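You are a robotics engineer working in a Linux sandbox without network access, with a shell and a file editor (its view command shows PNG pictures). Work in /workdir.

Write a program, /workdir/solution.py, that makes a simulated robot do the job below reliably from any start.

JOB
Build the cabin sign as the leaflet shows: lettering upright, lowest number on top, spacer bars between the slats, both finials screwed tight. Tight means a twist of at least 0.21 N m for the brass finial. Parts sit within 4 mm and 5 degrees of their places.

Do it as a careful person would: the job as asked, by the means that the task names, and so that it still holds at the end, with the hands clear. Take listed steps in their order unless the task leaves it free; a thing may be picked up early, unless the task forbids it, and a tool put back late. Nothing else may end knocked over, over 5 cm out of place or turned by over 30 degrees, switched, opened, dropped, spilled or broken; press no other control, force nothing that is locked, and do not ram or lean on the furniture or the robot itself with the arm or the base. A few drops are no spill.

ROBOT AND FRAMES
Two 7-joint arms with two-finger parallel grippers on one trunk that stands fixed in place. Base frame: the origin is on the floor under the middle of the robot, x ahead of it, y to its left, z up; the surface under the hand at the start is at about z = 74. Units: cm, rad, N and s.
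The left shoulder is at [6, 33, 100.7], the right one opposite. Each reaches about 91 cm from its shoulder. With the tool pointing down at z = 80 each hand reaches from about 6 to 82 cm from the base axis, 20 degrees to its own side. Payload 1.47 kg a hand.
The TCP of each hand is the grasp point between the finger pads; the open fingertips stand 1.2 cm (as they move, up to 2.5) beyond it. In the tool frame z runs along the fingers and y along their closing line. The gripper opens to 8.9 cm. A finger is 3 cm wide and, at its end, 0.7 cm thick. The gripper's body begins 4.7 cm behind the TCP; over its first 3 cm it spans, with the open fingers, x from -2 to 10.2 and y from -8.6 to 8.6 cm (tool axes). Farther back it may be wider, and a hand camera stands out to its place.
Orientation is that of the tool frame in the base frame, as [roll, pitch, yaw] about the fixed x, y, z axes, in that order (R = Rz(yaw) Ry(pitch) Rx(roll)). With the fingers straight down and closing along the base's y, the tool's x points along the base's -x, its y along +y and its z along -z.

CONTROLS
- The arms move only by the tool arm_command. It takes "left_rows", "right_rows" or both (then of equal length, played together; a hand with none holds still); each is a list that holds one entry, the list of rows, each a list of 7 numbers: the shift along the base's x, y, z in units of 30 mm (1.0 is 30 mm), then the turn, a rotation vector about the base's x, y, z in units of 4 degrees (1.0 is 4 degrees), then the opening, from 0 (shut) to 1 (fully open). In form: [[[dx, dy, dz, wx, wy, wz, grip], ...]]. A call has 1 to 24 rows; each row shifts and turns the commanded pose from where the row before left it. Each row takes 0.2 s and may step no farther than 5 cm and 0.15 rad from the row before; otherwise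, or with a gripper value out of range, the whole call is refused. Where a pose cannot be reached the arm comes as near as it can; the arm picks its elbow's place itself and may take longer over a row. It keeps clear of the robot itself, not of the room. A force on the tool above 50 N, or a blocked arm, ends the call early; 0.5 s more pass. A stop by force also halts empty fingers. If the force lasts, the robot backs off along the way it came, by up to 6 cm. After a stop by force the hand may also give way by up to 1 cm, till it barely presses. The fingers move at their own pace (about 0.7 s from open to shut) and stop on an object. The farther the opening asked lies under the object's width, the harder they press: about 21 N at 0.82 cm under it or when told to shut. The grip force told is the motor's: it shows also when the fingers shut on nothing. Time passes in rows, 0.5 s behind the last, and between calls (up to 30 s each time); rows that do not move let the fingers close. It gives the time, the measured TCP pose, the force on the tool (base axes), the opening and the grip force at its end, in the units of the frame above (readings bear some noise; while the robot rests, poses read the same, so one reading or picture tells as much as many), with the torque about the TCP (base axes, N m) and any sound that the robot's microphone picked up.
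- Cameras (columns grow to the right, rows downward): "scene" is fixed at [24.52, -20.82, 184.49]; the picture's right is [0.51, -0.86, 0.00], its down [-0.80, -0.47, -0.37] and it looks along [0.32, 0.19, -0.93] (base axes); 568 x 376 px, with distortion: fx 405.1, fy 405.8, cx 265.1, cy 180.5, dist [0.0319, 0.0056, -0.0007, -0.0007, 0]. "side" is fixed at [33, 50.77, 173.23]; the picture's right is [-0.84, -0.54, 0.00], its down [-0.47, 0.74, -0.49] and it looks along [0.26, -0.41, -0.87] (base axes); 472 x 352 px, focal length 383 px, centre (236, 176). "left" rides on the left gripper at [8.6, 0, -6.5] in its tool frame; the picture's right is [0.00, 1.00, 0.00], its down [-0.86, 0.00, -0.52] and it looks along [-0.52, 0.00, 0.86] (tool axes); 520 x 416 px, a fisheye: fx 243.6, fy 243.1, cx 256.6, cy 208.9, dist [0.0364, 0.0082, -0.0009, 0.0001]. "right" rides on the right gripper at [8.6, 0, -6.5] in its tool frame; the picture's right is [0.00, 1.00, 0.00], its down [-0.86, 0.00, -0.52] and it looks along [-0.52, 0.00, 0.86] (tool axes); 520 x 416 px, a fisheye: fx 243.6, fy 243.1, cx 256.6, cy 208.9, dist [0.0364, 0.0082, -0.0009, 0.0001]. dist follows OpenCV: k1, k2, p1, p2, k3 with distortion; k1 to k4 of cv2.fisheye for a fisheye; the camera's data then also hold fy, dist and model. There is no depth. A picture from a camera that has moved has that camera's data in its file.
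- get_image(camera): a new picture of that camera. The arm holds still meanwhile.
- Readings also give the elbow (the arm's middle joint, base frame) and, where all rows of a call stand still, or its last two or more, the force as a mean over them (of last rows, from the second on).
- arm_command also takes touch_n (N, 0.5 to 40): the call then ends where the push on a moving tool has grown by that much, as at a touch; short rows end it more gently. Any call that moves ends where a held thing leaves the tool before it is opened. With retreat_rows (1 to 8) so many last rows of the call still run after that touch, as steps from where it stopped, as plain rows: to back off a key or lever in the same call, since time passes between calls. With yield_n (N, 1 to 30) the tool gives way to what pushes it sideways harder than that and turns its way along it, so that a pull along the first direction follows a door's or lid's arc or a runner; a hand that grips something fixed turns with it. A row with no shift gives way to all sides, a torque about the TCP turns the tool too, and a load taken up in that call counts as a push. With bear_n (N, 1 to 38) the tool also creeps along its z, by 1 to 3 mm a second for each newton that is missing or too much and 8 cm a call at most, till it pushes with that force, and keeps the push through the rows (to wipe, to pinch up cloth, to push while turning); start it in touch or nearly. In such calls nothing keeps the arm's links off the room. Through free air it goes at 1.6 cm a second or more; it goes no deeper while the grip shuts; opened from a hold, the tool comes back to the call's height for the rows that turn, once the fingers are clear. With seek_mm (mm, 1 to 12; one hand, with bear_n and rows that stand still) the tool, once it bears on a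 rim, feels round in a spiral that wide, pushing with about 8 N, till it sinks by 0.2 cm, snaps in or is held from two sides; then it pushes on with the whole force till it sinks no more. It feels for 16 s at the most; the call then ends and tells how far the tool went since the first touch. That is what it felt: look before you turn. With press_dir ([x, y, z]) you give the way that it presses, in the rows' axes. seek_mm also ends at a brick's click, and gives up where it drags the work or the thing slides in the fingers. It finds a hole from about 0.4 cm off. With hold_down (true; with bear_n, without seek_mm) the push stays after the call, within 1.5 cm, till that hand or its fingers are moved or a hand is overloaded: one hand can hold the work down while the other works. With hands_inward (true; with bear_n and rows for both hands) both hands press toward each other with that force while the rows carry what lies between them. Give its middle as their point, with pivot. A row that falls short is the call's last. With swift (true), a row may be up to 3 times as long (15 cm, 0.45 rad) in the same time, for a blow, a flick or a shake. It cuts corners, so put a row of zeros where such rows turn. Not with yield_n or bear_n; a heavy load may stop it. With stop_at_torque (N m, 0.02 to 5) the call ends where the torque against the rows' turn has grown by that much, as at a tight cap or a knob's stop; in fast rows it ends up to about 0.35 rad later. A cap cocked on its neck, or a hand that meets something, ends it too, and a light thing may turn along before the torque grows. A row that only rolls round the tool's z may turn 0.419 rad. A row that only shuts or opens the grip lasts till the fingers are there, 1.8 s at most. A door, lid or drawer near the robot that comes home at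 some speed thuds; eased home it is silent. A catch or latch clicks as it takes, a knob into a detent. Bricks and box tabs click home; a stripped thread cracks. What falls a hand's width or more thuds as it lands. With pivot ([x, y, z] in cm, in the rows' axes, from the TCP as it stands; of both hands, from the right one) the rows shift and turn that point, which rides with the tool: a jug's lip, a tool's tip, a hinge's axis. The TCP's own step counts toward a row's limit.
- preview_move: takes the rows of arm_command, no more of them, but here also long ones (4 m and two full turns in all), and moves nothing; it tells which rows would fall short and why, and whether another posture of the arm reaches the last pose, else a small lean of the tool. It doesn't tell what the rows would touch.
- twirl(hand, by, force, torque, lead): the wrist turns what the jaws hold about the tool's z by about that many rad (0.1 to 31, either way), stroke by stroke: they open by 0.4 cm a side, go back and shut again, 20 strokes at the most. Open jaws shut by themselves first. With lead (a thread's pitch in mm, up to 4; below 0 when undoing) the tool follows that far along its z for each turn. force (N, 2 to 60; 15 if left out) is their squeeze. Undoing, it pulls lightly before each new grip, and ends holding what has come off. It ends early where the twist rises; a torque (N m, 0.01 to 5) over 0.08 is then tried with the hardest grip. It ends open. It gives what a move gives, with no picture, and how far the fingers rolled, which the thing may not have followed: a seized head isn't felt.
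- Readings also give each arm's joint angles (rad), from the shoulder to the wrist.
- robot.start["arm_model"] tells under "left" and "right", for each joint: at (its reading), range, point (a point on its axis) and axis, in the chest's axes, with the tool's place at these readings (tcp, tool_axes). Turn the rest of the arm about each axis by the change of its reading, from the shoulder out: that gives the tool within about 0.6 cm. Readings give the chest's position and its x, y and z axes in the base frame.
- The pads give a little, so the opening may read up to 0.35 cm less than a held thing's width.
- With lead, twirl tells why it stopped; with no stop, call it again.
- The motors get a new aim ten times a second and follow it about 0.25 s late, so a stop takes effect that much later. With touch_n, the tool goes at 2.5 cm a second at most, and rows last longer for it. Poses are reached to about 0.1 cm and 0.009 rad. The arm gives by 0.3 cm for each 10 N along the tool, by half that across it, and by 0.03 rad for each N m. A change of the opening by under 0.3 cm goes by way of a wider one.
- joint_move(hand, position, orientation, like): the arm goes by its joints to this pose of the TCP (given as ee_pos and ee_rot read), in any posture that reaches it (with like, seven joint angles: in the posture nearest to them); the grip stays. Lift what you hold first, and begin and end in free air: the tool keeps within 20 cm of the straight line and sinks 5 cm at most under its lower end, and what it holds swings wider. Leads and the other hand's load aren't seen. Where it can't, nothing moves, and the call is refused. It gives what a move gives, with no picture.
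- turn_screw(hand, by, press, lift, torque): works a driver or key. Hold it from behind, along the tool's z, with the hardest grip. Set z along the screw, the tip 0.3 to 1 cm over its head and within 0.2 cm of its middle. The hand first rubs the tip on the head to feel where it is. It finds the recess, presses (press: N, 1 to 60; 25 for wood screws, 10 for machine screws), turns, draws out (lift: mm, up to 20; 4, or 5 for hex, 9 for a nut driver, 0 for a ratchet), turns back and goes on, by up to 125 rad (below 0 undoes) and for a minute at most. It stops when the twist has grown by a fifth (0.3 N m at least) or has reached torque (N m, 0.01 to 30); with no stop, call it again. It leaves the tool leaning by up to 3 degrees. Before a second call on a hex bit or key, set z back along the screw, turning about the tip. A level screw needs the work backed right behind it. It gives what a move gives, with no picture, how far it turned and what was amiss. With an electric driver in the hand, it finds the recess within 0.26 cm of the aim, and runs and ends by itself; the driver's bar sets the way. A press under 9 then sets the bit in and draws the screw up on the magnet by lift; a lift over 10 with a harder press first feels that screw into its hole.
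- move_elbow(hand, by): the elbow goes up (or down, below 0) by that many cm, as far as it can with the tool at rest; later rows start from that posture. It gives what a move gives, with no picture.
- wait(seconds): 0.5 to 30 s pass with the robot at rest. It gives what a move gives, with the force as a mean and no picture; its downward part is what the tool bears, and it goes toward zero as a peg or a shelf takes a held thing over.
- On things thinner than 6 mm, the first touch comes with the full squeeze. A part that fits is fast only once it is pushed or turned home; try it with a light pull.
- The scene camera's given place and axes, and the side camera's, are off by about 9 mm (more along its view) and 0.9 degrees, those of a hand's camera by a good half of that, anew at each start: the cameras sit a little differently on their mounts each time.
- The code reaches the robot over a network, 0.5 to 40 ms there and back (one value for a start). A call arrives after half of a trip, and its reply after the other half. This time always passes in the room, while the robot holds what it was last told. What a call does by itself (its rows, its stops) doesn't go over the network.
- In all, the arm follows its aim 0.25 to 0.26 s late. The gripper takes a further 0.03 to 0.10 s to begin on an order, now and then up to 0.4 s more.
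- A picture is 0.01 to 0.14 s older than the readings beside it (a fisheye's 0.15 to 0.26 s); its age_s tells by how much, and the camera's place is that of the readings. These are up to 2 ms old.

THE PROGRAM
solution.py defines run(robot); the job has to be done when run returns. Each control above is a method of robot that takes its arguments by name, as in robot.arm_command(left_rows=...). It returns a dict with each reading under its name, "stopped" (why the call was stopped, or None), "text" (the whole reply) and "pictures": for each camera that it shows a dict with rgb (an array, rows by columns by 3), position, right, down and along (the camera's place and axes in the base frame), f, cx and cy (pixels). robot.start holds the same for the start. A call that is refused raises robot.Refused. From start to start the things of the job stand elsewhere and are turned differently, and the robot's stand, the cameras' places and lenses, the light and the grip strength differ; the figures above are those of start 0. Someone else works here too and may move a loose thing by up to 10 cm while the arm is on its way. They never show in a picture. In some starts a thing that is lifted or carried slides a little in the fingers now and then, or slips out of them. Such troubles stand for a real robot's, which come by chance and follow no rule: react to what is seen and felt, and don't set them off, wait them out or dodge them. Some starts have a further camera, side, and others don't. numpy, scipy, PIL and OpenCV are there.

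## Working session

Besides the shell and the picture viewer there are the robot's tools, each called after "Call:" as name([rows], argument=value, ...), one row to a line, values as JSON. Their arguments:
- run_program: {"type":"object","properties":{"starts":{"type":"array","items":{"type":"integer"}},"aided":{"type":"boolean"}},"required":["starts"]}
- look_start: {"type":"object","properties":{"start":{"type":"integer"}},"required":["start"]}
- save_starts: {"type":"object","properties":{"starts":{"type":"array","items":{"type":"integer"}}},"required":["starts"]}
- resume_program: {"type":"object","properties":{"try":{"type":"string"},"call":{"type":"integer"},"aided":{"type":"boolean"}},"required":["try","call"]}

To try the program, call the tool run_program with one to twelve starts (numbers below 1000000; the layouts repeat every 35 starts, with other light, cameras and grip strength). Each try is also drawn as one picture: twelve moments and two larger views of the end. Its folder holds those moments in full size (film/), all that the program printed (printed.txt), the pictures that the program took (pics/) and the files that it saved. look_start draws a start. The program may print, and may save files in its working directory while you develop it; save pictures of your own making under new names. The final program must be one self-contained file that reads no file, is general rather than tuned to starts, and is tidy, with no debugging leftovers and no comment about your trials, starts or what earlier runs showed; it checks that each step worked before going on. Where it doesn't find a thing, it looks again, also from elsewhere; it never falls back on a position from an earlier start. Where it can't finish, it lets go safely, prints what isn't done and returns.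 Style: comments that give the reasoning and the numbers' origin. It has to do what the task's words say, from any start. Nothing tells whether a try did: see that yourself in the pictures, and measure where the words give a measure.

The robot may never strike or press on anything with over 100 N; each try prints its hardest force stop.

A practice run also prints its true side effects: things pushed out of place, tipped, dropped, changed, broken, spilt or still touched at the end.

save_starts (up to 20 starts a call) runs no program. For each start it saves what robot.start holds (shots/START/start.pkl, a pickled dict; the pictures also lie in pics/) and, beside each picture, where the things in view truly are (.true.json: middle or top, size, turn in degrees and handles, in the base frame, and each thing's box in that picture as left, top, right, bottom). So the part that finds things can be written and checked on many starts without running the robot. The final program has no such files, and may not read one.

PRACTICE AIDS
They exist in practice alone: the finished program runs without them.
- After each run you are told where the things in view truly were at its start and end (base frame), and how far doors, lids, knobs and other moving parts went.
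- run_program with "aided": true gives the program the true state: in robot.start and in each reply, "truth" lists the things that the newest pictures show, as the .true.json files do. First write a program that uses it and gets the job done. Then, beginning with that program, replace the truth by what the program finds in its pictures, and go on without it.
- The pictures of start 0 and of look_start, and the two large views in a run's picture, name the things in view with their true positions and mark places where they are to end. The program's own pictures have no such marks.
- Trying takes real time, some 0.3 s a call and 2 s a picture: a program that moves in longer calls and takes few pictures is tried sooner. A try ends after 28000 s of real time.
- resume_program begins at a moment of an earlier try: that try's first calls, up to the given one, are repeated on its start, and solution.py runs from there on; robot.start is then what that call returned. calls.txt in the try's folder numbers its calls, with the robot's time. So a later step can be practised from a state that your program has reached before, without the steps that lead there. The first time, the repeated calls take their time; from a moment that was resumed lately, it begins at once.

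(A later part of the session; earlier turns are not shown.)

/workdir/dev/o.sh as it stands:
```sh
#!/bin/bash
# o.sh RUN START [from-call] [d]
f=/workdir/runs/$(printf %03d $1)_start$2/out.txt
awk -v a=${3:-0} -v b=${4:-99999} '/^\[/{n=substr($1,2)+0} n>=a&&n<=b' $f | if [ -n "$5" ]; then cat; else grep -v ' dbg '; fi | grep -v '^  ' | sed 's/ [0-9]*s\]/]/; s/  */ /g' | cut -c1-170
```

```bash
cd /workdir && cat src/m_sign*
```

```text
# --------------------------------------------------------------------------------------
# Building the sign.
# --------------------------------------------------------------------------------------
# The leaflet's order. The highest number goes in first, so that the lowest ends on top.
BOTTOM_UP = sorted(SLATS, key=SLATS.get, reverse=True)
STACK = [kind for slat in BOTTOM_UP for kind in ("spacer", slat)][1:]
ORDER = ["post", "post", *STACK, "rail", "finial", "finial"]
# The joints take a part from 0.1 to 0.15 cm off, and the pictures may be off by a little more.
# So after two misses the aim is varied in steps of that size, along and across the pads.
DITHERS = 0.16 * np.array([(0, 0), (0, 0), (-1, 0), (1, 0), (0, 1), (0, -1), (0, 0), (-1, 1),
                           (1, -1), (-1, -1), (1, 1), (-2, 0), (2, 0), (0, 0)])
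PITCH = 1.0  # mm: the studs are M6
TIGHT = 0.24  # N m: the 0.21 asked for, and the noise of the reading
TWIST = 0.33  # N m: what the finials are tightened to; the pads slip on the ball at 0.3 to 0.4


class Builder(Site):
    def mortises(self):
        return [Joint([self.plinth], (end * SPAN, 0, PLINTH[2] / 2),
                      pose(POST_HEIGHT / 2 * Z, axes(Z, -end * X)), TENON_LENGTH)
                for end in (-1, 1)]

    def joints(self, kind):
        """The places in the sign that the next part of this kind may take."""
        posts, top = self.named("post", built=True), POST_HEIGHT / 2
        if kind == "post":
            joints = self.mortises()
        elif kind == "finial":
            sunk = STUD_LENGTH - RAIL[2]
            seats = [pose((BALL_HEIGHT - sunk) * Z, rot(k * 30 * DEG * Z)) for k in range(12)]
            tips = [pose(carry(mortise.T, (top + STUD_LENGTH) * Z)) for mortise in self.mortises()]
            joints = [Joint([Thing("stud", tip, level=True)], np.zeros(3), seat, sunk, screwed=True)
                      for tip in tips for seat in seats]
        else:
            half = SHAPES[kind].half[2]
            if kind == "rail":
                mouth, entry = (top + STUD_LENGTH) * Z, STUD_LENGTH
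            else:
                stack = sum(2 * part.shape.half[2] for part in self.things
                            if part.built and part.kind in (*SLATS, "spacer"))
                mouth, entry = ((POST_WIDTH - GROOVE_DEPTH) / 2, 0, top), POST_HEIGHT - stack
            # Slats are lettered on both faces, and the other bars have no right way up.
            rolls = {"spacer": (0, 90, 180, 270), "rail": (0, 180)}.get(kind, [0])
            seats = [pose((half - entry) * Z, rot(yaw * Z) @ rot(roll * DEG * X))
                     for yaw in (0, np.pi) for roll in rolls]
            joints = [Joint(posts, mouth, seat, entry) for seat in seats]
        return [joint for joint in joints
                if all(apart(joint.T, part.T)[0] > 1 for part in self.named(kind, built=True))]

    def watch(self, thing, joint, postures):
        """Gives the other hand's camera a view of the joint, out of the working arm's way. It
        looks along the closing line: a part can only slide across that, and the working
        hand's own camera is poor at telling that direction. It also faces a post's groove,
        to make sure of that, and keeps off directions that were no help, as in a glare."""
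        arm, bar = thing.holder, len(joint.mates) > 1
        postures = list(np.linspace(*postures, 4))
        if joint.screwed:
            postures += [np.r_[postures[0][:6], roll] for roll in np.arange(-3, 3, 0.4)]

        def wish(out):
            return (5 * np.abs(out[:, 2] - (0.7 if bar else 0.5))
                    - (5 if joint.screwed else 2.5) * np.minimum(np.abs(out @ arm.tool[:3, 1]), 0.8)
                    - 4 * (thing.kind == "post") * np.minimum(out @ thing.T[:3, 0], 0.5)
                    + 3 * sum(out @ tried > 0.93 for tried in thing.watched_from))

        spots = np.vstack([joint.mouths + rise * Z for rise in (-1, 0.5, 2)])
        try:
            self.aim_camera(arm.other, spots, 26 if bar else 21, wish,
                            [box for q in postures for box in arm.boxes(q)])
            thing.watched_from.append(unit((arm.other.tool @ MOUNT)[:3, 3] - spots.mean(0)))
        except NoWay:
            self.park(arm.other)

    def see_mates(self, joint, views):
        for mate in self.named("rail") if joint.screwed else joint.mates:
            if mate.kind == "post":  # start from its mortise, so that errors don't add up
                mate.local = min((mortise.T for mortise in self.mortises()),
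                                 key=functools.partial(apart, mate.T))
            if not track(mate, views, self.things):
                raise Trouble(f"the {mate} is not where it was")
            if joint.screwed:  # a stud is too small to be tracked on its own
                spot_stud(*joint.mates, mate, views)
                fit(joint.mates, views, self.things, (4, 2.5))

    def measure(self, thing, joint):
        """Measures a part in the hand and its mates in the same pictures."""
        views, depth = [self.look(arm) for arm in self.arms], foot_depth(thing)
        self.check_hold(thing, views)
        self.see_mates(joint, views)
        fit([thing, *joint.mates], views, self.things, (3, 2, 1.5), nudge=True)
        if joint.screwed:
            straighten(thing, depth)
        print("   off", *joint.misses(thing), "turn", rotvec((inv(joint.T) @ thing.T)[:3, :3]) / DEG, "hold", thing.local[:3, 3], "mouths", *joint.mouths[:, :2])

    def fit_in(self, thing, joint, postures):
        """Takes a part in the hand to its joint, feels it in, and leaves it seated."""
        arm, planned = thing.holder, joint.tool(thing, 0)

        def line_up(height, aside=0):
            if strayed(planned, joint.tool(thing, 0)):
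                raise Trouble(f"the {thing} has shifted in the fingers")
            arm.correct(shifted(joint.tool(thing, height), aside))

        self.travel(arm, joint.tool(thing, joint.hover), postures[1], postures)
        self.watch(thing, joint, postures)
        self.measure(thing, joint)
        if strayed(planned, joint.tool(thing, 0)):
            return
        planned = joint.tool(thing, 0)
        line_up(joint.hover)
        for attempt, (along, across) in enumerate(DITHERS):
            line_up(joint.entry + (2.4 if joint.screwed else 0.6))  # lower, a foot hides the stud
            if attempt % 5 == 3:
                self.watch(thing, joint, postures)
            self.measure(thing, joint)
            aside = along * np.cross(Z, arm.aim[:3, 1]) + across * arm.aim[:3, 1]
            line_up(joint.entry + 0.3, aside)
            print("   at 0.3", *joint.misses(thing))
            weight = arm.weigh() if joint.screwed else None
            arm.line(shifted(arm.aim, -1.0 * Z), pace=0.1, touch_n=TOUCH)
            print("   entered", *joint.misses(thing), arm.force)
            if joint.screwed:
                height = joint.misses(thing)[0, 2]
                if height > -0.22:  # it sinks by 0.45 cm where it meets the stud's middle
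                    straighten(thing, foot_depth(thing) + height)
                elif self.start_thread(thing, weight):
                    return self.tighten(arm, thing)
            else:
                self.measure(thing, joint)  # a bar that is caught by one end tips in the fingers
                if joint.misses(thing)[:, 2].max() < -0.35:
                    return self.seat(thing, joint)
            print(f"the {thing} did not go in; trying again")
            self.ease_out(thing, joint)
        thing.setbacks += joint.screwed  # a thread doesn't take 4 degrees askew, however often tried
        raise Trouble(f"the {thing} does not go into its place")

    @staticmethod
    def ease_out(thing, joint):
        arm, rise = thing.holder, 0.5 - joint.misses(thing)[:, 2].min()
        arm.line(shifted(arm.aim, max(rise, 0.3) * Z), pace=0.3, touch_n=SNAG)

    def seat(self, thing, joint):
        """Lowers a part that has entered until it is borne, lets go, and sees how it sits."""
        arm = thing.holder
        for _ in range(5):
            if (thing.T[2, 3] < joint.T[2, 3] + 0.8
                    or not arm.line(joint.tool(thing, 0.4), pace=0.5, touch_n=TOUCH)):
                arm.line(joint.tool(thing, -0.25), pace=0.15, touch_n=TOUCH)
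            arm.feel_hold()
            print("   seat", arm.force, thing.T[:3, 3] - joint.T[:3, 3])
            if thing.T[2, 3] < joint.T[2, 3] + 0.3:
                break
            self.measure(thing, joint)  # it rubs on the way, or has slid in the fingers
            goal = joint.tool(thing, thing.T[2, 3] - joint.T[2, 3] + 0.2)
            if not strayed(arm.tool, goal):
                arm.correct(goal)
        else:
            raise Trouble(f"the {thing} sticks on its way down")
        self.let_go(thing, joint.hover)
        self.confirm(thing, joint)
        if thing.kind == "rail":  # plumb is reckoned from the plinth, which may have crept
            print("   plinth was", self.plinth.T[:3, 3], self.plinth.T[:2, 0] * 100)
            self.seek(self.plinth)
            print("   plinth is", self.plinth.T[:3, 3], self.plinth.T[:2, 0] * 100)

    def confirm(self, thing, joint, views=()):
        """Looks whether a part that has been let go sits in its place, the right way round."""
        thing.local, thing.level, thing.built = joint.T, False, True
        views = views or [self.look(arm) for arm in self.arms]
        if not joint.screwed:
            self.see_mates(joint, views)
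        there = track(thing, views, self.things)
        if there and not orient(thing, views, self.things) and thing.kind == "post":
            views += self.circle(thing.corners, CLOSE, 1, facing=joint.T[:3, 0])
            there = orient(thing, views, self.things)
        thing.built = thing.sure = there and joint.seats(thing)
        print("   built", thing.built, thing.T[:3, 3] - joint.T[:3, 3], rotvec((inv(joint.T) @ thing.T)[:3, :3]) / DEG)
        if not thing.built:
            raise Trouble(f"the {thing} is not seen to sit in its place")
        thing.local, thing.level = joint.T, True

    @staticmethod
    def start_thread(finial, weight):
        """Turns a finial that sits on its stud as far as the wrist goes, with a light push.
        The thread has taken if a short lift then raises the post too, which weighs over 1 N.
        Until then the fingers must not open."""
        def roll_to(ahead, **options):
            foot = carry(finial.T, -BALL_HEIGHT * Z) - arm.tool[:3, 3]
            angle = arm.chain.turn_ahead(arm.q) - ahead
            return arm.roll(angle, 0.3, pivot=foot.tolist(), **options)

        def holds_fast():
            arm.line(shifted(arm.aim, 0.4 * Z), pace=0.1)
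            taken = arm.weigh() > weight + 0.8
            print("   pull", weight, arm.force)
            arm.line(shifted(arm.aim, -0.3 * Z), pace=0.1)
            return taken

        arm = finial.holder
        start = arm.chain.turn_ahead(arm.q)
        arm.line(arm.aim, rest=2, bear_n=4)
        cocked = roll_to(0.3, bear_n=4, stop_at_torque=0.15)
        if not cocked and holds_fast():
            return True
        print("   no thread", cocked)
        roll_to(start, bear_n=1.5)
        return holds_fast()

    def tighten(self, arm, finial):
        """Runs a started finial down until it is tight, with its post held plumb: the mortise
        lets the post's top lean by 0.7 cm, and the finial would clamp it like that."""
        joint = min(self.joints("finial"), key=lambda joint: apart(joint.T, finial.T))
        height, down = joint.T[2, 3] + 1.0, axes(-Z, arm.tool[:3, 0])
        # The finial is taken anew by its middle, so that the wrist turns about the stud.
        finial.pass_to(None)
        arm.fingers(2 * BALL_RADIUS + 1.6)
        arm.correct(pose((*finial.T[:2, 3], height), down))
        arm.fingers(0)
        arm.line(pose((*joint.T[:2, 3], height), down), pace=0.1, touch_n=2 * TOUCH)
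        print("   plumb", finial.T[:3, 3] - joint.T[:3, 3], arm.tool[:3, 3] - joint.T[:3, 3], arm.force)
        for _ in range(6):  # a call gives two and a half turns, and the thread takes about six
            reply = arm.call("twirl", hand=arm.side, by=31, torque=TWIST, lead=PITCH)
            print("   twirl", reply["stopped"], reply.get("fingers rolled"), reply.get("heard"), arm.tool[:3, 3] - joint.T[:3, 3])
            if reply["stopped"]:
                break
        arm.aim, arm.grip = arm.tool.copy(), arm.gap / FULL_GAP
        arm.fingers(2 * BALL_RADIUS + 1.6)
        self.draw_off(arm, 4.0)
        # A weak grip slips before the twist asked for, and the reply then tells at how much.
        reason = str(reply["stopped"])
        slipped = re.search(r"at about ([\d.]+) N m", reason)
        twist = float(slipped[1]) if slipped else TWIST * ("torque asked" in reason)
        if twist < TIGHT:
            raise Trouble("the finial is not tight yet")
        print(f"the finial is tightened to {twist} N m")
        self.confirm(finial, joint)

    def retighten(self, finial, joint):
        """Goes back to a finial that was left on its stud without being tight."""
        holds = holds_of("finial")
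        for arm in self.arms:
            for _, k, _, postures in self.endings(arm, finial, holds.T, holds.width, [joint]):
                above = shifted(joint.T @ holds.T[k], joint.hover * Z)
                self.travel(arm, above, postures[1], postures)
                return self.tighten(arm, finial)
        raise Trouble("no hand can get at the finial on its stud")

    def lying_on(self, thing):
        """The loose parts that would be lifted along with a thing."""
        above = np.vstack([thing.skin(step=0.6) + rise * Z for rise in (1, 2.5, 4, 6)])
        return [part for part in self.loose if part.T[2, 3] > thing.T[2, 3]
                and Boxes(part.boxes()).distance(above).min() < -0.4]

    def mount(self, kind):
        """Fits one part of this kind, or else makes room for that."""
        parts = sorted(self.named(kind, built=False), key=lambda part:
                       (not part.holder, len(self.lying_on(part)), norm(part.T[:2, 3])))
        for part, joint in itertools.product(parts, self.joints(kind)):
            if joint.screwed and not part.holder and apart(part.T, joint.T)[0] < 1.5:
                return self.retighten(part, joint)
        site = Boxes([self.sign_box(POST_WIDTH)])
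        in_way = [arm.held for arm in self.arms if arm.held] or self.lying_on(parts[0]) or [
            part for part in self.loose if site.distance(part.skin()).min() < 0]
        if in_way and in_way[0].kind != kind:
            return self.put_aside(in_way[0])
        if not self.named("post", built=True):  # only an empty plinth can be towed
            if not in_way:
                self.prepare_site()
                in_way = list(filter(self.cut_off, self.loose))
                if [part.kind for part in in_way] not in ([], [kind]):
                    return self.put_aside(in_way[0])
            elif in_way[0].holder and self.next_pull(CLEARING_COST) is not None:
                return self.put_aside(in_way[0])
        parts, joints = in_way[:1] or parts, self.joints(kind)
        if parts[0].setbacks % 3 == 2:  # it probably sits askew in the fingers, so take it anew
            return self.put_aside(parts[0], bound_for=joints)
        for part in parts:
            try:
                return self.bring(part, joints, self.fit_in)
            except NoWay as reason:
                print(reason)
                if part.holder:
                    return self.put_aside(part, bound_for=joints)
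        # It lies too awkwardly or is hemmed in: move it, or failing that a neighbour.
        reach = Boxes(parts[0].boxes())
        near = [part for part in self.loose if reach.distance(part.skin()).min() < 5]
        for part in sorted(near, key=lambda part: reach.distance(part.skin()).mean()):
            with contextlib.suppress(NoWay):
                return self.put_aside(part, bound_for=joints * (part.kind == kind))
            if part.holder:
                raise Trouble(f"the {part} cannot be set down")
        self.handled, parts[0].sure = parts[0], False
        parts[0].missed += 1
        self.drag(parts[0])

    def recover(self):
        """Gets both hands clear and finds out anew where the thing last handled is."""
        for arm in self.arms:
            arm.call("wait", seconds=1.0)  # what has fallen comes to rest
            arm.aim = arm.tool.copy()
            if arm.held and arm.gap < 0.5:
                arm.held.sure = False
                arm.held.pass_to(None)
            if arm.held:
                arm.held.setbacks += 1
                self.lift(arm, 0.5)
            elif arm.clearance(arm.q, self.obstacles(), arm.gap)[0] < 1.5:
                self.draw_off(arm, STAND_OFF)
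        thing = self.handled if self.handled in self.loose else self.plinth
        views = self.seek(thing)
        # It may have dropped into its place, or have been there all along.
        if thing.kind == self.to_do()[0] != "finial":
            found, level = thing.T, thing.level
            for joint in self.joints(thing.kind):
                shift, turn = apart(found, joint.T)
                if shift < 1 and turn < 0.5:
                    with contextlib.suppress(Trouble):
                        return self.confirm(thing, joint, views)
            thing.local, thing.level = found, level

    def to_do(self):
        """The kinds of the parts that are still to be fitted, in their order."""
        kinds = list(ORDER)
        for part in self.things:
            if part.built:
                kinds.remove(part.kind)
        return kinds

    def build(self):
        setbacks, upset = collections.Counter(), False
        while self.to_do():
            setbacks[len(self.to_do())] += 1
            if max(setbacks.values()) > 24:
                raise Trouble("the same step has been tried again and again")
            try:
                if self.unseen:
                    self.survey()
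                elif upset:
                    self.recover()
                else:
                    CHECKPOINT(self, self.to_do()[0])
                    self.mount(self.to_do()[0])
                upset = False
            except (Trouble, ValueError) as trouble:  # useless pictures can make a fit singular
                print(trouble)
                setbacks[len(self.to_do())] += 6 * isinstance(trouble, Lost)
                upset = True

    def clear_away(self):
        """Leaves both hands empty and clear of the work."""
        for arm in self.arms:
            with contextlib.suppress(Trouble):
                if arm.held:
                    self.put_aside(arm.held)
        for arm in self.arms:
            with contextlib.suppress(Trouble):
                if arm.held:  # with no way to a free spot, it is lowered onto what is below
                    drop = arm.held.skin()[:, 2].min() - TABLE_Z
                    arm.line(shifted(arm.aim, -drop * Z), pace=0.5, touch_n=TOUCH)
                    self.let_go(arm.held, STAND_OFF)
        self.park_both()


def run(robot):
    builder = Builder(robot)
    RESTORE(builder)
    try:
        builder.build()
        print("the sign is built")
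    except Trouble as trouble:
        missing = ", ".join(str(Thing(kind, None)) for kind in builder.to_do())
        print(f"giving up, since {trouble}; not fitted: {missing}")
    builder.clear_away()
```

```bash
cd /workdir && cat src/l_site.py src/k_hands.py
```

```text
# --------------------------------------------------------------------------------------
# Drawing the plinth within reach.
# --------------------------------------------------------------------------------------
# The plinth is wider than the fingers open, so it is pinched between a mortise and the outside.
# It follows like a trailer whose axle is this far behind the mortise.
TRAIL = 23.0
TOW_LIMIT = 22.0  # N; the plinth slides at 5 to 8
CLEARING_COST = 2.0  # handlings that it takes to get a loose part out of the plinth's way


def pinches(end):
    """Holds of the plinth by one end, as (tool pose, width). A finger is wider than the
    mortise, so the hand leans, and the finger's lowest corner is at the mortise's mouth."""
    mouth, leans = end * SPAN * X + PLINTH[2] / 2 * Z, (-50, -40, -30, 30, 40, 50)
    for out, side, lean in itertools.product((end * X, Y, -Y), (1, -1), leans):
        width = np.abs(out) @ PLINTH / 2 - out @ mouth - MORTISE / 2
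        turn = axes(-Z, side * np.cross(Z, out))
        # Off the middle by so much, the corner gets deepest before its two edges meet the rim.
        aside = np.sign(lean) * np.cos(2 * lean * DEG) * MORTISE / 2 * turn[:, 0]
        corner = pose(mouth + out * (MORTISE + width) / 2 - aside, turn @ rot(lean * DEG * Y))
        yield corner @ pose((np.sign(lean) * FINGER_HALF_WIDTH, 0, -TIP)), width


class Site(Hands):
    def upright_reach(self):
        """How far from its shoulder a hand gets, pointing down, above the finished sign."""
        radii, top = np.arange(40, 90, 0.5), TABLE_Z + 28
        foot = self.left.chain.shoulder * [1, 1, 0]
        near = np.array([pointing_down(foot + (radius, 0, top)) for radius in radii])
        return radii[self.strokes(self.left, near, pose(3 * Z) @ near)[1]].max()

    def awkwardness(self, ends, margin):
        """For N pairs of mortises: about how many extra handlings a sign on them takes."""
        shares = 0.5 + np.array([-SPAN, SPAN, -8, 8, -3, 3])[:, None] / (2 * SPAN)
        points = ends[:, :1] + shares * (ends[:, 1:] - ends[:, :1])
        beyond = np.array([norm((points - arm.chain.shoulder)[..., :2]) for arm in self.arms])
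        beyond += margin - self.upright_reach
        studs, off_centre, centre = beyond[..., :2], beyond[..., 2:].min(2), beyond[..., 4:].min(2)
        # A finial needs an upright hand; it lies on the left, and else goes by way of the table.
        # A bar is held near its middle, or less well off centre, or goes from hand to hand.
        never = np.maximum(np.c_[studs.min(0), off_centre.min(0)], 0).sum(1)
        return ((studs[0] > 0).sum(1) + (centre > 0).sum(0) + 2 * (off_centre > 0).sum(0)
                + 10 * (never > 0) + never)

    def room_maps(self):
        """Over the table in steps of 1 cm from (0, -100): the distances to its front edge, to
        what has to stay where it is, and to the loose parts."""
        x, y = np.meshgrid(np.arange(130.0), np.arange(-100.0, 100))
        points = np.c_[x.ravel(), y.ravel(), np.full(x.size, TABLE_Z)]
        fixed = [self.room[-1], *(box for kind in COVERED for box in self.named(kind)[0].boxes())]
        loose = [box for part in self.loose for box in part.boxes()]
        gaps = [np.min([Boxes(boxes).distance(points + z * Z) for z in (0.5, 2, 3.5)], 0)
                for boxes in (fixed, loose)]
        return np.dstack([x - self.front + 1.5, *np.reshape(gaps, (2, *x.shape))])

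    def next_pull(self, clearing_cost):
        """The first of up to three pulls that make the work easiest (beam search): the pairs
        of mortises along it, the towed one first. None if the plinth is best left alone."""
        def room(ends):
            along = unit(ends[:, 1] - ends[:, 0])[:, None]
            points = ends.mean(1)[:, None] + rim[:, :1] * along + rim[:, 1:2] * np.cross(Z, along)
            return sample(maps, points[..., :2] + (0, 100)).min(1)

        maps, rim = self.room_maps(), skin((np.eye(4), PLINTH / 2 * [1, 1, 0]), 2.0)
        ends = carry(self.plinth.T, [[SPAN * X, -SPAN * X]])
        needed = np.clip(room(ends) - 0.2, np.minimum(room(ends), (-99, 0.1, 0.1)), 1.5)
        best, plans, spent = (self.awkwardness(ends, 1.0)[0], None), [None], np.zeros(1)
        for _ in range(3):
            origin, end, way = np.reshape(np.mgrid[:len(ends), :2, :24], (3, -1))
            steps = np.array([heading(k * 15 * DEG) for k in range(24)])[way]
            path = [np.stack([ends[origin, end], ends[origin, 1 - end]], 1)]
            blocked, costs = np.zeros((len(origin), 3), bool), []
            for length in range(1, 21):
                towed, other = path[-1].transpose(1, 0, 2)
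                back = unit(TRAIL * unit(other - towed) - steps)
                path.append(np.stack([towed + steps, towed + steps + 2 * SPAN * back], 1))
                blocked |= room(path[-1]) < needed
                costs.append(spent[origin] + 0.8 + length / 20 + blocked @ (99, 99, clearing_cost)
                             + 99 * (length < 3))
            path, costs = np.array(path), np.array(costs)
            totals = costs.ravel() + self.awkwardness(path[1:].reshape(-1, 2, 3), 2.5)
            variety = RANDOM.random(len(totals)) * (totals > totals.min()) * 3
            kept = np.argsort(totals + variety)[:60]
            last, which = np.unravel_index(kept, costs.shape)
            plans = [path[:n + 2, k] if plans[origin[k]] is None else plans[origin[k]]
                     for n, k in zip(last, which)]
            ends, spent = path[last + 1, which], costs[last, which]
            best = min(best, (totals.min(), plans[0]), key=operator.itemgetter(0))
            DEBUG.append(("pull", round(totals.min(), 2), round(best[0], 2), *ends[0, :, :2]))
        return best[1]

    def tow(self, end, poses):
        """Takes the plinth by one end, and draws it through these poses."""
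        plinth, options, obstacles = self.plinth, [], self.obstacles([self.plinth])
        up = pose(STAND_OFF * Z)
        way = np.array([up @ poses[0], *poses, up @ poses[-1]])
        for arm, (hold, width) in itertools.product(self.arms, pinches(end)):
            postures, good = self.strokes(arm, way @ hold, way @ hold)
            postures = postures[:, 0]
            if good.all() and np.abs(np.diff(postures, axis=0)).max() < 0.6:
                room = arm.clearance(postures, obstacles, width + 1.2).min()
                cost = 1 / arm.chain.room(postures).min() + 3 / room + 1 / postures[:, 3].min()
                options += [(cost, arm, hold, width, postures)] * int(room > 1.2)
        if not options:
            raise NoWay("no hand can tow the plinth")
        _, arm, hold, width, postures = min(options, key=operator.itemgetter(0))
        self.handled = plinth
        self.travel(arm, way[0] @ hold, postures[0], postures)
        if not track(plinth, [self.look(arm)], self.things) or strayed(poses[0], plinth.T):
            raise Trouble("the plinth is not where it was")
        arm.fingers(width + 1.2)
        arm.correct(shifted(plinth.T @ hold, 1.5 * Z))
        arm.line(shifted(plinth.T @ hold, -2 * Z), pace=0.15, touch_n=TOUCH)
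        print("   hooked", arm.side, hold[:3, 2], arm.tool[:3, 3] - (plinth.T @ hold)[:3, 3], arm.force)
        if arm.tool[2, 3] < (plinth.T @ hold)[2, 3] - 0.7:
            arm.line(shifted(arm.aim, 0.2 * Z))  # the fingers grow by that much as they shut
            arm.fingers(0)
            print("   pinched", arm.gap, width, arm.force)
            tools = poses @ hold
            if abs(arm.gap - width) < 0.6:
                arm.rows([(B[:3, 3] - A[:3, 3], rotvec(B[:3, :3] @ A[:3, :3].T))
                          for A, B in zip(tools, tools[1:])], touch_n=TOW_LIMIT)
            print("   towed", arm.tool[:3, 3] - tools[-1, :3, 3], arm.gap, arm.force)
            plinth.local = poses[norm(tools[:, :2, 3] - arm.tool[:2, 3]).argmin()]
            arm.fingers(width + 1.0)
            arm.aim = arm.tool.copy()
        arm.glide(shifted(arm.aim, STAND_OFF * Z), pace=1.0)

    def cut_off(self, part):
        """Whether a loose part can be taken now, but not once the sign stands before it."""
        costs = dict.fromkeys(self.arms, holds_of(part.kind).cost)
        sign = self.sign_box(POST_WIDTH / 2)
        return not self.beginning(part, costs, [sign]) and bool(self.beginning(part, costs))

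    def prepare_site(self):
        """Draws the plinth as near as the work needs, with loose parts taken out of its way."""
        clearing_cost = CLEARING_COST
        for _ in range(8):
            path = self.next_pull(clearing_cost)
            if path is None:
                return
            sense = np.sign((path[0, 0] - path[0, 1]) @ self.plinth.T[:3, 0])
            poses = np.array([pose((a + b) / 2, axes(Z, sense * (a - b))) for a, b in path])
            swept = [(T, PLINTH / 2) for T in poses]
            in_way = [part for part in self.loose if Boxes(swept[1:]).distance(part.skin()).min()
                      < min(Boxes(swept[:1]).distance(part.skin()).min() - 0.3, 0.5)]
            if in_way:
                try:
                    self.put_aside(in_way[0], [(T, half + 2) for T, half in swept])
                except NoWay:
                    if in_way[0].holder or clearing_cost > CLEARING_COST:
                        raise
                    clearing_cost = 99
                continue
            print(f"drawing the plinth {norm(path[-1, 0] - path[0, 0]):.0f} cm nearer")
            self.tow(sense, poses)
            self.seek(self.plinth)
            print("   towed from", *path[0, :, :2], "aim", *path[-1, :, :2], "got", *carry(self.plinth.T, [sense * SPAN * X, -sense * SPAN * X])[:, :2])


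# --------------------------------------------------------------------------------------
# Picking up, handing over and setting down.
# --------------------------------------------------------------------------------------
STAND_OFF = 7.0  # a hand comes straight in from this far, and has its last look from there
HANDOVER_COST = 2.5  # as against the costs of holds, which stay under 2 while they are sound
# How a part may have slid or swung between the pads, in steps that a fit can bridge.
SLIDES = [pose(1.3 * way) for way in (Z, X, -X)] + [
    pose(1.2 * Z, rot(side * angle * DEG * Y)) @ pose(-1.2 * Z)
    for angle in (12, 25, 40, 55, 70) for side in (1, -1)]


def strayed(planned, wanted):
    """Whether a pose is too far from the one that was checked for room to go there unchecked."""
    shift, turn = apart(planned, wanted)
    return shift > 1.5 or turn > 0.1


def on_table(thing, T):
    """The pose T, lowered until the thing rests on the table."""
    return shifted(T, (TABLE_Z - thing.skin(T)[:, 2].min()) * Z)


class Hands(Lookout):
    handled = None  # the thing that was last reached for

    @staticmethod
    def strokes(arm, near, far):
        """Postures at both ends of straight moves, and which moves the arm can make at ease."""
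        good = near[:, 2, 2] < 0.5
        q = np.zeros((2, len(near), 7))
        if good.any():
            q[0, good], first = arm.chain.solve(near[good])
            q[1, good], second = arm.chain.solve(far[good], q[0, good])
            good[good] = first & second
        # A large change in a joint means that the stroke passes close by a singular posture.
        good &= (arm.chain.room(q).min(0) > 0.1) & (np.abs(q[0] - q[1]).max(1) < 1.1)
        return q.transpose(1, 0, 2), good & ~arm.chain.stretched(q).any(0)

    def endings(self, arm, thing, tools, widths, places):
        """The ways to set a thing down with these holds: (cost, hold's index, place, postures)."""
        obstacles, found = self.obstacles([thing]), {}
        for place in places:
            near = place.T @ tools
            keep = np.flatnonzero(near[:, 2, 2] < (-0.999 if place.screwed else -0.3))
            postures, good = self.strokes(arm, near[keep], pose(place.hover * Z) @ near[keep])
            if place.screwed:  # upright, and with nearly a whole turn of the wrist ahead
                good &= arm.chain.turn_ahead(postures[:, 0]) > 5.35
            for k, q in zip(keep[good], postures[good]):
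                cost = place.cost + 0.15 / arm.chain.room(q).min() + 0.5 * (1 + near[k, 2, 2])
                if cost < found.get(k, [np.inf])[0] - 0.02:
                    if arm.clearance(np.linspace(*q, 4), obstacles, widths[k] + 1.2).min() > 0.1:
                        found[k] = cost, k, place, q
        return list(found.values())

    def ending(self, thing, places):
        """How the hand that holds a thing can set it down as it is: (place, postures), or None."""
        ways = self.endings(thing.holder, thing, inv(thing.local)[None], [thing.holder.gap], places)
        return ways[0][2:] if ways else None

    def prospects(self, thing, places):
        """For each arm and hold, the cost of getting the thing to one of the places from there,
        with up to two handovers."""
        holds = holds_of(thing.kind)
        costs = {arm: np.full(len(holds.T), np.inf) for arm in self.arms}
        for arm in self.arms:
            for cost, k, _, _ in self.endings(arm, thing, holds.T, holds.width, places):
                costs[arm][k] = cost + holds.cost[k]
        if thing.kind != "finial":
            together = np.array([holds.beside(T) for T in holds.T])
            for arm in self.arms * 2:
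                onward = np.where(together, costs[arm.other], np.inf).min(1)
                costs[arm] = np.minimum(costs[arm], onward + holds.cost + HANDOVER_COST)
        return costs

    def reaches(self, thing, costs):
        """The holds of a thing that the arms reach, the cheapest first: (cost, arm, hold's index,
        tool pose, slant, postures). What lies too far out or too close to something to be gripped
        squarely is gripped at a slant, askew or tipped about its length; the closing fingers
        turn it to them."""
        holds, found, slants = holds_of(thing.kind), [], [0 * Z]
        along = thing.T[:3, :3] @ thing.shape.long_axis
        if abs(along[2]) < 0.3:
            slants += [side * DEG * slant for side in (1, -1)
                       for slant in (12 * Z, 25 * Z, 38 * Z, 7 * along, 13 * along, 19 * along)]
        for arm, slant in itertools.product(self.arms, slants):
            near = thing.T @ holds.T
            pads = near[:, :3, 3] + 1.2 * near[:, :3, 2]
            near[:, :3, :3] = rot(slant) @ near[:, :3, :3]
            near[:, :3, 3] = pads - 1.2 * near[:, :3, 2]
            # A tipped hand stays higher for its lower finger, at the cost of the other's bite.
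            higher = (holds.width / 2 + 1.5) * abs(slant @ along)
            near[:, 2, 3] += higher
            keep = np.flatnonzero(np.isfinite(costs[arm]) & (near[:, 2, 2] < -0.4)
                                  & (higher < 0.4 * holds.bite))
            postures, good = self.strokes(arm, near[keep], pose(STAND_OFF * Z) @ near[keep])
            for k, q in zip(keep[good], postures[good]):
< truncated lines 260-289 >
...@ hold, arm.aim
        arm.line(goal, pace=0.5, touch_n=TOUCH)
        if apart(arm.tool, goal)[0] < 0.4:
            gap = arm.gap
            arm.fingers(0)
            # The pads give by up to 0.35 cm. A lying finial may be caught by its diagonal.
            if -0.5 < arm.gap - width < (0.25 if thing.level or thing.kind != "finial" else 1.6):
                return
            arm.fingers(gap)
        arm.line(start)
        thing.missed += 1
        raise Trouble(f"the {arm.side} hand did not get hold of the {thing}")

    def pick(self, thing, arm, hold, width, gap, postures):
        before = thing.T
        self.travel(arm, shifted(before @ hold, STAND_OFF * Z), postures[1], postures)
        if arm.clearance(arm.q, self.obstacles(), FULL_GAP)[0] > 0.5:
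            arm.fingers(FULL_GAP)
        # Someone may have moved it while the arm was on its way.
        there = track(thing, [self.look(arm)], self.things)
        shift, turn = apart(thing.T, before)
        if not there or shift > 1 or (turn > 0.15 and thing.kind != "finial"):
            thing.missed += 1  # or this view of it misleads, and that from another hold won't
            raise Trouble(f"the {thing} is not where it was")
        arm.fingers(gap)
        arm.correct(shifted(thing.T @ hold, STAND_OFF * Z))
        self.grip(arm, thing, hold, width)
        thing.pass_to(arm)
        square_up(thing)
        self.lift(arm, STAND_OFF)

    def lift(self, arm, rise):
        """Takes a load straight up, and all the way out if it is within the sign."""
        points, (T, half) = arm.held.skin(), self.sign_box(POST_WIDTH / 2)
        if Boxes([(T, half)]).distance(points).min() < 0:
            top = T[2, 3] + (-1 if arm.held.kind == "post" else 1) * half[2]
            rise = max(rise, top + 2 - points[:, 2].min())
        if arm.line(shifted(arm.aim, rise * Z), pace=0.8, touch_n=SNAG):
            raise Trouble(f"the {arm.held} is caught on something")
        arm.feel_hold()

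    def meeting(self, thing, costs):
        """Where two hands can both hold a thing: the taker's hold, the thing's pose, and the
        postures of giver and taker."""
        giver, holds = thing.holder, holds_of(thing.kind)
        taker, given, obstacles = giver.other, inv(thing.local), self.obstacles()
        poses = np.tile(np.eye(4), (1500, 1, 1))
        poses[:, :3, :3] = Rotation.random(len(poses), random_state=0).as_matrix()
        # Well over the table, low, and away from the sign, in case the thing slips.
        poses[:, :3, 3] = RANDOM.uniform((self.front + 12, -18, TABLE_Z + 14),
                                         (68, 18, TABLE_Z + 38), (len(poses), 3))
        sign = Boxes([self.sign_box(POST_WIDTH / 2)])
        crowding = np.maximum(18 - sign.distance(poses[:, :3, 3]), 0)
        fitting = np.flatnonzero(holds.beside(given) & np.isfinite(costs[taker]))
        for k in sorted(fitting, key=costs[taker].item)[:12]:
            (giving, one), (taking, other) = (
                self.strokes(arm, poses @ T, poses @ T @ pose(-STAND_OFF * Z))
                for arm, T in ((giver, given), (taker, holds.T[k])))
            ease = np.minimum(giver.chain.room(giving), taker.chain.room(taking)).min(1)
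            # Arms whose wrists have changed sides can hardly get past each other afterwards.
            spread = poses[:, 1, :3] @ (carry(given, -25 * Z) - carry(holds.T[k], -25 * Z))
            crossing = np.maximum(22 - spread * np.sign(giver.chain.shoulder[1]), 0)
            cost = (0.5 / np.maximum(ease, 0.01) + 0.1 * (poses[:, 2, 3] + crowding + crossing)
                    + 0.2 * norm(giving[:, 0] - giver.q)
                    + 2 * (Chain.cramped(giving) | Chain.cramped(taking)).any(1))
            for n in sorted(np.flatnonzero(one & other), key=cost.item)[:80]:
                if (giver.clearance(giving[n, 0], obstacles, FULL_GAP, giver.load())[0] > 2.5
                        and giver.clearance(giving[n, 1], obstacles, FULL_GAP)[0] > 2
                        and taker.clearance(taking[n], obstacles, FULL_GAP).min() > 2):
                    partner = Boxes(giver.boxes(giving[n, 0], giver.gap + 1.8))
                    if taker.clearance(taking[n], partner, holds.width[k] + 1.8).min() > 0.5:
                        return k, poses[n], giving[n], taking[n]
        raise NoWay(f"the hands cannot pass the {thing} to each other")

    def hand_over(self, thing, costs):
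        giver, holds = thing.holder, holds_of(thing.kind)
        taker = giver.other
        k, T, giving, taking = self.meeting(thing, costs)
        self.travel(giver, T @ inv(thing.local), giving[0], giving)
        self.travel(taker, T @ holds.T[k] @ pose(-STAND_OFF * Z), taking[1])
        taker.fingers(FULL_GAP)
        before = thing.local
        self.check_hold(thing, [self.look(giver), self.look(taker)])
        shift, turn = apart(before, thing.local)
        if shift > 1 or turn > 0.15:
            return  # it is held differently than was thought, so another meeting is needed
        taker.fingers(holds.width[k] + 1.8)
        taker.correct(thing.T @ holds.T[k] @ pose(-STAND_OFF * Z))
        self.grip(taker, thing, holds.T[k], holds.width[k])
        thing.pass_to(taker)
        square_up(thing)
        giver.fingers(giver.gap + 1.8)
        giver.glide(giver.aim @ pose(-STAND_OFF * Z), pace=1.5)

    def check_hold(self, thing, views):
        """Measures how a thing sits in the fingers."""
        thing.holder.feel_hold()
        square_up(thing)
        before, found = thing.local, []
        if not track(thing, views, self.things):
            for slide in SLIDES:
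                thing.local = slide @ before
                if track(thing, views, self.things):
                    found.append((support(thing, views, self.things), thing.local))
            _, thing.local = max(found, key=operator.itemgetter(0), default=(0, before))
            if not found:
                raise Trouble(f"the {thing} is not in the hand as it was")
        orient(thing, views, self.things)

    def let_go(self, thing, rise):
        arm = thing.holder
        thing.pass_to(None)
        arm.fingers(arm.gap + 1.2)
        self.draw_off(arm, rise)

    def draw_off(self, arm, rise):
        """Takes an empty hand upward, backward, or as much of both as leaves the most room."""
        back = -STAND_OFF * arm.aim[:3, 2]
        ways = rise * Z, back, back + 3 * Z, back / 2 + rise * Z
        goals = [shifted(arm.aim, way) for way in ways]
        postures, good = arm.chain.solve(goals, arm.q)
        room = np.array([arm.clearance(np.linspace(arm.q, q, 7)[1:], self.obstacles(), arm.gap)
                         for q in postures])
        merit = np.minimum(room[:, -1], 2) + 10 * np.minimum(room, 0.2).sum(1) + 100 * good
        arm.glide(goals[merit.argmax()], pace=1.5)

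    def set_down(self, thing, place, postures):
        """Lowers a thing until the table bears it."""
        arm = thing.holder
        self.travel(arm, place.tool(thing, place.hover), postures[1], postures)
        with contextlib.suppress(Trouble):  # what cannot be seen is set down by feel alone
            self.check_hold(thing, [self.look(arm)])
        if strayed(arm.tool, place.tool(thing, place.hover)):
            return
        arm.correct(place.tool(thing, place.hover))
        if not arm.line(place.tool(thing, 0.5), pace=0.5, touch_n=TOUCH):
            arm.line(place.tool(thing, -0.4), pace=0.1, touch_n=TOUCH)
        arm.feel_hold()
        self.let_go(thing, place.hover)
        thing.local, thing.level = on_table(thing, place.T), True
        thing.laid_at.append(place.T[:3, 3])
        if not track(thing, [self.look(arm)], self.things):
            self.seek(thing)

    def free_spots(self, thing, keep_off=()):
        """Spots on the bare table with room for a thing and the fingers, those near the thing
        and the robot first: their cost, and a pose with x along the room."""
        width, length = np.sort(thing.shape.half)[1:]
        # The table's front left corner is rounded off, and the rack stands to its right.
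        low, high = self.middle + (TABLE_FRONT + 4, -54, 0), self.middle + (TABLE_BACK, 42, 0)
        spots = RANDOM.uniform(low, high, (8000, 3)) + (TABLE_Z + 0.4) * Z
        ways = unit(RANDOM.normal(size=spots.shape) * [1, 1, 0])
        lines = spots[:, None] + np.linspace(-length, length, 9)[:, None] * ways[:, None]
        boxes = [box for other in self.besides(thing) for box in other.boxes()]
        room = Boxes([*boxes, self.room[-1], *keep_off]).distance(lines.reshape(-1, 3))
        room = room.reshape(-1, 9).min(1) - width
        reach = np.array([norm((spots - arm.chain.shoulder)[:, :2]) for arm in self.arms])
        inside = ((lines > low) & (lines < high))[..., :2].all((1, 2))
        good = inside & (room > 2) & (reach.min(0) < 76)
        cost = (norm(spots - thing.T[:3, 3]) / 40 + np.maximum(reach - 60, 0).sum(0) / 8
                + 6 / np.clip(room, 1, 12) + np.maximum(self.front + 12 - spots[:, 0], 0) / 8)
        for earlier in thing.laid_at:  # if it has to be moved again, that spot was no good
            cost += 2 * (norm(spots - earlier) < 6)
        while good.any():
            k = np.where(good, cost, np.inf).argmin()
            good &= (norm(spots - spots[k]) > 5) | ((np.abs(ways @ ways[k]) < 0.85) & (length > 5))
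            yield cost[k], pose(spots[k], axes(Z, ways[k]))

    def free_places(self, thing, keep_off=()):
        """All the ways in which a thing can rest on the eight best free spots."""
        rolls = [rot(k * 90 * DEG * X) for k in range(4)]
        stances = {"post": [roll @ rot(90 * DEG * Y) for roll in rolls], "rail": rolls[::2],
                   "finial": [np.eye(3), rot(-86 * DEG * Y)]}.get(thing.kind, rolls)
        places = []
        for cost, spot in itertools.islice(self.free_spots(thing, keep_off), 8):
            for yaw, stance in itertools.product((0, np.pi), stances):
                T = on_table(thing, spot @ pose(turn=rot(yaw * Z) @ stance))
                # A finial that cannot be stood up at once is laid with its ball towards the robot.
                lying = (thing.kind == "finial") * (5 * (1 - T[2, 2]) + T[0, 2])
                places.append(Place(T, cost + lying))
        if thing.kind == "finial" and thing.holder:  # a fingertip may reach lower than it does
            places += [Place(shifted(place.T, rise * Z), place.cost + 15 * rise)
                       for place in places for rise in (0.4, 0.8, 1.2)]
        return places

    def relay_places(self, finial, joints):
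        """A finial is too small to go from hand to hand, so it is stood where the hand that
        reaches its stud can take it."""
        costs, places = self.prospects(finial, joints), []
        for cost, spot in self.free_spots(finial):
            if len(places) < 12 and self.beginning(Thing("finial", on_table(finial, spot)), costs):
                places.append(Place(on_table(finial, spot), cost - 5))
        return places

    def put_aside(self, thing, keep_off=(), bound_for=()):
        relays = self.relay_places(thing, bound_for) if bound_for and thing.kind == "finial" else []
        self.bring(thing, relays + self.free_places(thing, keep_off), self.set_down)
        print(f"the {thing} has been moved to a free spot")

    def drag(self, thing):
        """Draws a level bar away from what it lies against, with the shut fingertips on its top."""
        points, obstacles = thing.skin(), self.obstacles([thing])
        walls = Boxes([(T, half) for other in self.besides(thing) for T, half in other.boxes()
                       if T[2, 3] + np.abs(T[2, :3]) @ half > points[:, 2].min() + 0.3]
                      + self.room[-1:])
        across = unit(np.cross(Z, thing.T[:3, :3] @ thing.shape.long_axis))
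        pull = max((length * across for length in (1, -1, 1.7, -1.7, 2.5, -2.5)),
                   key=lambda pull: walls.distance(points + pull).min())
        if (not thing.level or thing.T[0, 3] + pull[0] < self.front + 3
                or walls.distance(points + pull).min() < walls.distance(points).min() + 0.3):
            raise NoWay(f"there is no room to draw the {thing} out")
        # The fingers' edge stays 0.4 cm inside the bar's.
        way, width = unit(pull), np.ptp(points @ across)
        spot = np.r_[thing.T[:2, 3], points[:, 2].max() + TIP]
        spot += max(FINGER_HALF_WIDTH + 0.4 - width / 2, 0) * way
        for arm, side in itertools.product(self.arms, (1, -1)):
            near = np.array([pose(spot + move, axes(-Z, side * way)) for move in (0, pull)])
            postures, good = self.strokes(arm, near, pose(STAND_OFF * Z) @ near)
            if good.all() and arm.clearance(postures.reshape(-1, 7), obstacles, 0).min() > 0.1:
                self.handled = thing
                arm.fingers(0)
                self.travel(arm, shifted(near[0], STAND_OFF * Z), postures[0, 1], postures[:, 0])
                arm.line(shifted(near[0], -0.3 * Z), pace=0.3, touch_n=TOUCH)
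                if apart(arm.tool, near[0])[0] < 0.4:
                    arm.line(arm.aim, rest=3, bear_n=5)
                    arm.line(shifted(arm.aim, pull), pace=0.25, bear_n=5)
                print("   dragged", arm.tool[:3, 3] - near[1, :3, 3], arm.force)
                arm.correct(shifted(arm.tool, STAND_OFF * Z))
                thing.local, thing.sure = shifted(thing.T, pull), False
                return print(f"the {thing} has been drawn out")
        raise NoWay(f"no hand can draw the {thing} out")

    def bring(self, thing, places, finish):
        """Gets a thing into a hand that can take it to one of the places, and calls finish."""
        self.handled, blocked = thing, collections.Counter()
        for _ in range(8):
            way = thing.holder and self.ending(thing, places)
            if way:
                finish(thing, *way)
                if not thing.holder:
                    return
                continue
            if thing.holder and thing.kind == "finial":
                raise NoWay("the finial is not held the right way")
            if not thing.holder and not thing.sure:
                self.study(thing)
            costs = self.prospects(thing, places)
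            if thing.holder:
                self.hand_over(thing, costs)
                continue
            if thing.kind == "finial":
                self.trim_leaflet(thing)
            plan = self.beginning(thing, {arm: costs[arm] + 5 * blocked[arm] for arm in self.arms})
            if not plan or blocked[plan[0]] > 1:
                raise NoWay(f"no hand can take the {thing} to its place")
            try:
                self.pick(thing, *plan)
            except NoWay:  # the other hand, or another hold, may have a way there
                blocked[plan[0]] += 1
                thing.missed += 1
        raise NoWay(f"the {thing} does not come into a hand the right way")
```

```bash
cd /workdir && dev/o.sh 42 2011 0 120 d | head -60
```

```text
[14] dbg slat board [-1. 0.47 0.98]
[14] dbg spacer board [-1. 0.57 0.73]
[14] dbg plinth [-1. 0.55 0.27 0.2 0.21 0.55 0.55 0.34 0.28 0.55 0.32 0.55 0.31 0.55 0.29 0.55 0.41 0.31 0.55]
[35] dbg slat board [-1. 0.78 0.33]
[35] dbg spacer board [-1. 0.59 0.78]
[35] dbg plinth [-1. 0.55 0.16 0.11 0.15 0.36 0.46 0.36 0.39 0.36 0.55 0.36 0.49 0.55 0.55 0.37 0.37 0.37 0.35]
[35] dbg slat board [0.3 0.52 0.97]
[35] dbg spacer board [0.3 1.01 0.76]
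[35] dbg plinth [0.3 0.78]
[35] dbg red [0.3 0.86 0.27 0.32 0.21]
[35] dbg green [0.3 0.86 0.35 0.11 0.19]
[35] dbg blue [0.3 0.86 0.26 0.86 0.31]
[35] dbg finial [0.3 0.77 0.29 0.3 0.27 0.23 0.51 0.51 0.27 0.31]
[35] dbg finial [0.3 0.8 0.35 0.34 0.32 0.38 0.36 0.36 0.38 0.31]
[35] dbg spacer [0.3 0.83]
[35] dbg spacer [0.3 0.81]
[35] dbg spacer [0.3 0.83]
[35] dbg rail [ 0.3 0.83 0.83 0.83 -1.11]
[35] dbg post [ 0.3 0.19 0.27 0.26 0.24 0.15 0.19 0.14 0.63 0.06 0.12 0.11 0.43 0.29 0.03 0.11 0.17 0.64 0.29 0.16 0.64 0.17 0.18 0.29 0.03 0.15 -0.02]
[35] dbg post [ 0.3 0.19 0.04 0.15 0.17 0.21 -0.01 0.18 0.26 0.06 0.25 0.24 0.34 -0.11 -0.71 -0.1 -0.77 -0.4 0.04 0.15 0.13 0.2 -0.12 0.14 0.12 0.35 -0.33 0.25 0.06 -0.5 
[35] dbg black [ 0.3 0.68 0.06 0.12 0.04 0.68 0.68 0.68 -0.3 -0.14 0.68 0.41 -0.13 -0.23 0.68 0.32 0.41 0.68 0.68]
[35] dbg post [ 0.39 0.24 0.25 0.18 0.17 -0.08 0.08 0.19 0.12 0.17 -0.11 0.25 -0.39 0.23 0.34 -0.21 0.12 0.31 0.33 0. -0.08 0.21 -0.23 -0.04 -0. ]
[50] dbg text 0.4486161260815601
[50] dbg text 0.5024380106945381
[50] dbg text 0.4564232034643597
[50] dbg groove [ 0. 0. 0.47 -0.08] [0. 0. 2.61 0.75] tenon 0.86
[50] dbg groove [-0.02 0. 0. -0.08] [1.22 0. 0. 4.49] tenon 0.49
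[50] dbg text 0.32399048794307744
[50] == checkpoint post
[59] dbg post [ 0.35 0. -0.12 -0.01 -0.01 -0.06 -0.05 0.07 0.01 0.03 0.08 0.07 0.05 -0.03 -0.03 -0.1 -0.27 -0.76 -0.3 -0.06 -0.08 0.01 -0.23 -0.06 -0.18]
[59] dbg track post [27.27 0.25 0.24]
[59] dbg -> [31.8 0.28 0.29] [0.54 0.06]
[69] dbg track plinth [284.39 0.63 0.71]
[69] dbg -> [284.39 0.63 0.71] [0.01 0. ]
[69] dbg track finial [55.3 0.69 0.62]
[69] dbg -> [55.3 0.69 0.62] [0.06 0. ]
[69] dbg track rail [159.88 0.5 0.56]
[69] dbg -> [159.88 0.5 0.56] [0.03 0.01]
[69] dbg track post [28.39 0.25 0.22]
[69] dbg -> [43.6 0.29 0.25] [0.71 0.26]
[69] dbg post [ 0.35 -0.05 0.16 -0.11 0.04 0.05 0.02 0.06 0.11 0.13 0.17 0.17 0.23 0.13 0.15 -0.38 -0.42 0.13 0.15 -0.02 0.03 -0.01 0.23 -0.63 -0.14]
[69] review post [76.83 19.87 78.48] False lost post
[102] dbg post [ 0.3 0.12 0.11 0.14 0.13 0.15 0.14 0.08 0.03 0.06 0.05 -0. -0.06 0.43 0.33 0.36 0.33 0.44 0.31 -0.04 0.01 0.03 0.04 0.09 0.05 0.37 0.44 0.29 0.46 0.46 0.7
[102] dbg groove [-0.04 0. 0. -0.03] [0.26 0. 0. 1.5 ] tenon 0.8
[102] dbg track slat board [222.91 0.48 0.39]
[102] dbg -> [222.91 0.48 0.39] [0.01 0. ]
[102] dbg track spacer board [393.25 0.66 0.63]
[102] dbg -> [393.25 0.66 0.63] [0. 0.]
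[102] dbg track plinth [416.86 0.71 0.79]
[102] dbg -> [416.86 0.71 0.79] [0.02 0. ]
[102] dbg track red [217. 0.78 0.89]
[102] dbg -> [217. 0.78 0.89] [0.03 0. ]
[102] dbg track green [209.18 0.83 0.89]
[102] dbg -> [209.18 0.83 0.89] [0.02 0. ]
[102] dbg track blue [217.72 0.83 0.85]
[102] dbg -> [217.72 0.83 0.85] [0.01 0. ]
[102] dbg track finial [79.14 0.71 0.53]
[102] dbg -> [79.14 0.71 0.53] [0.04 0. ]
[102] dbg track finial [77.59 0.72 0.56]
[102] dbg -> [77.59 0.72 0.56] [0.07 0. ]
```

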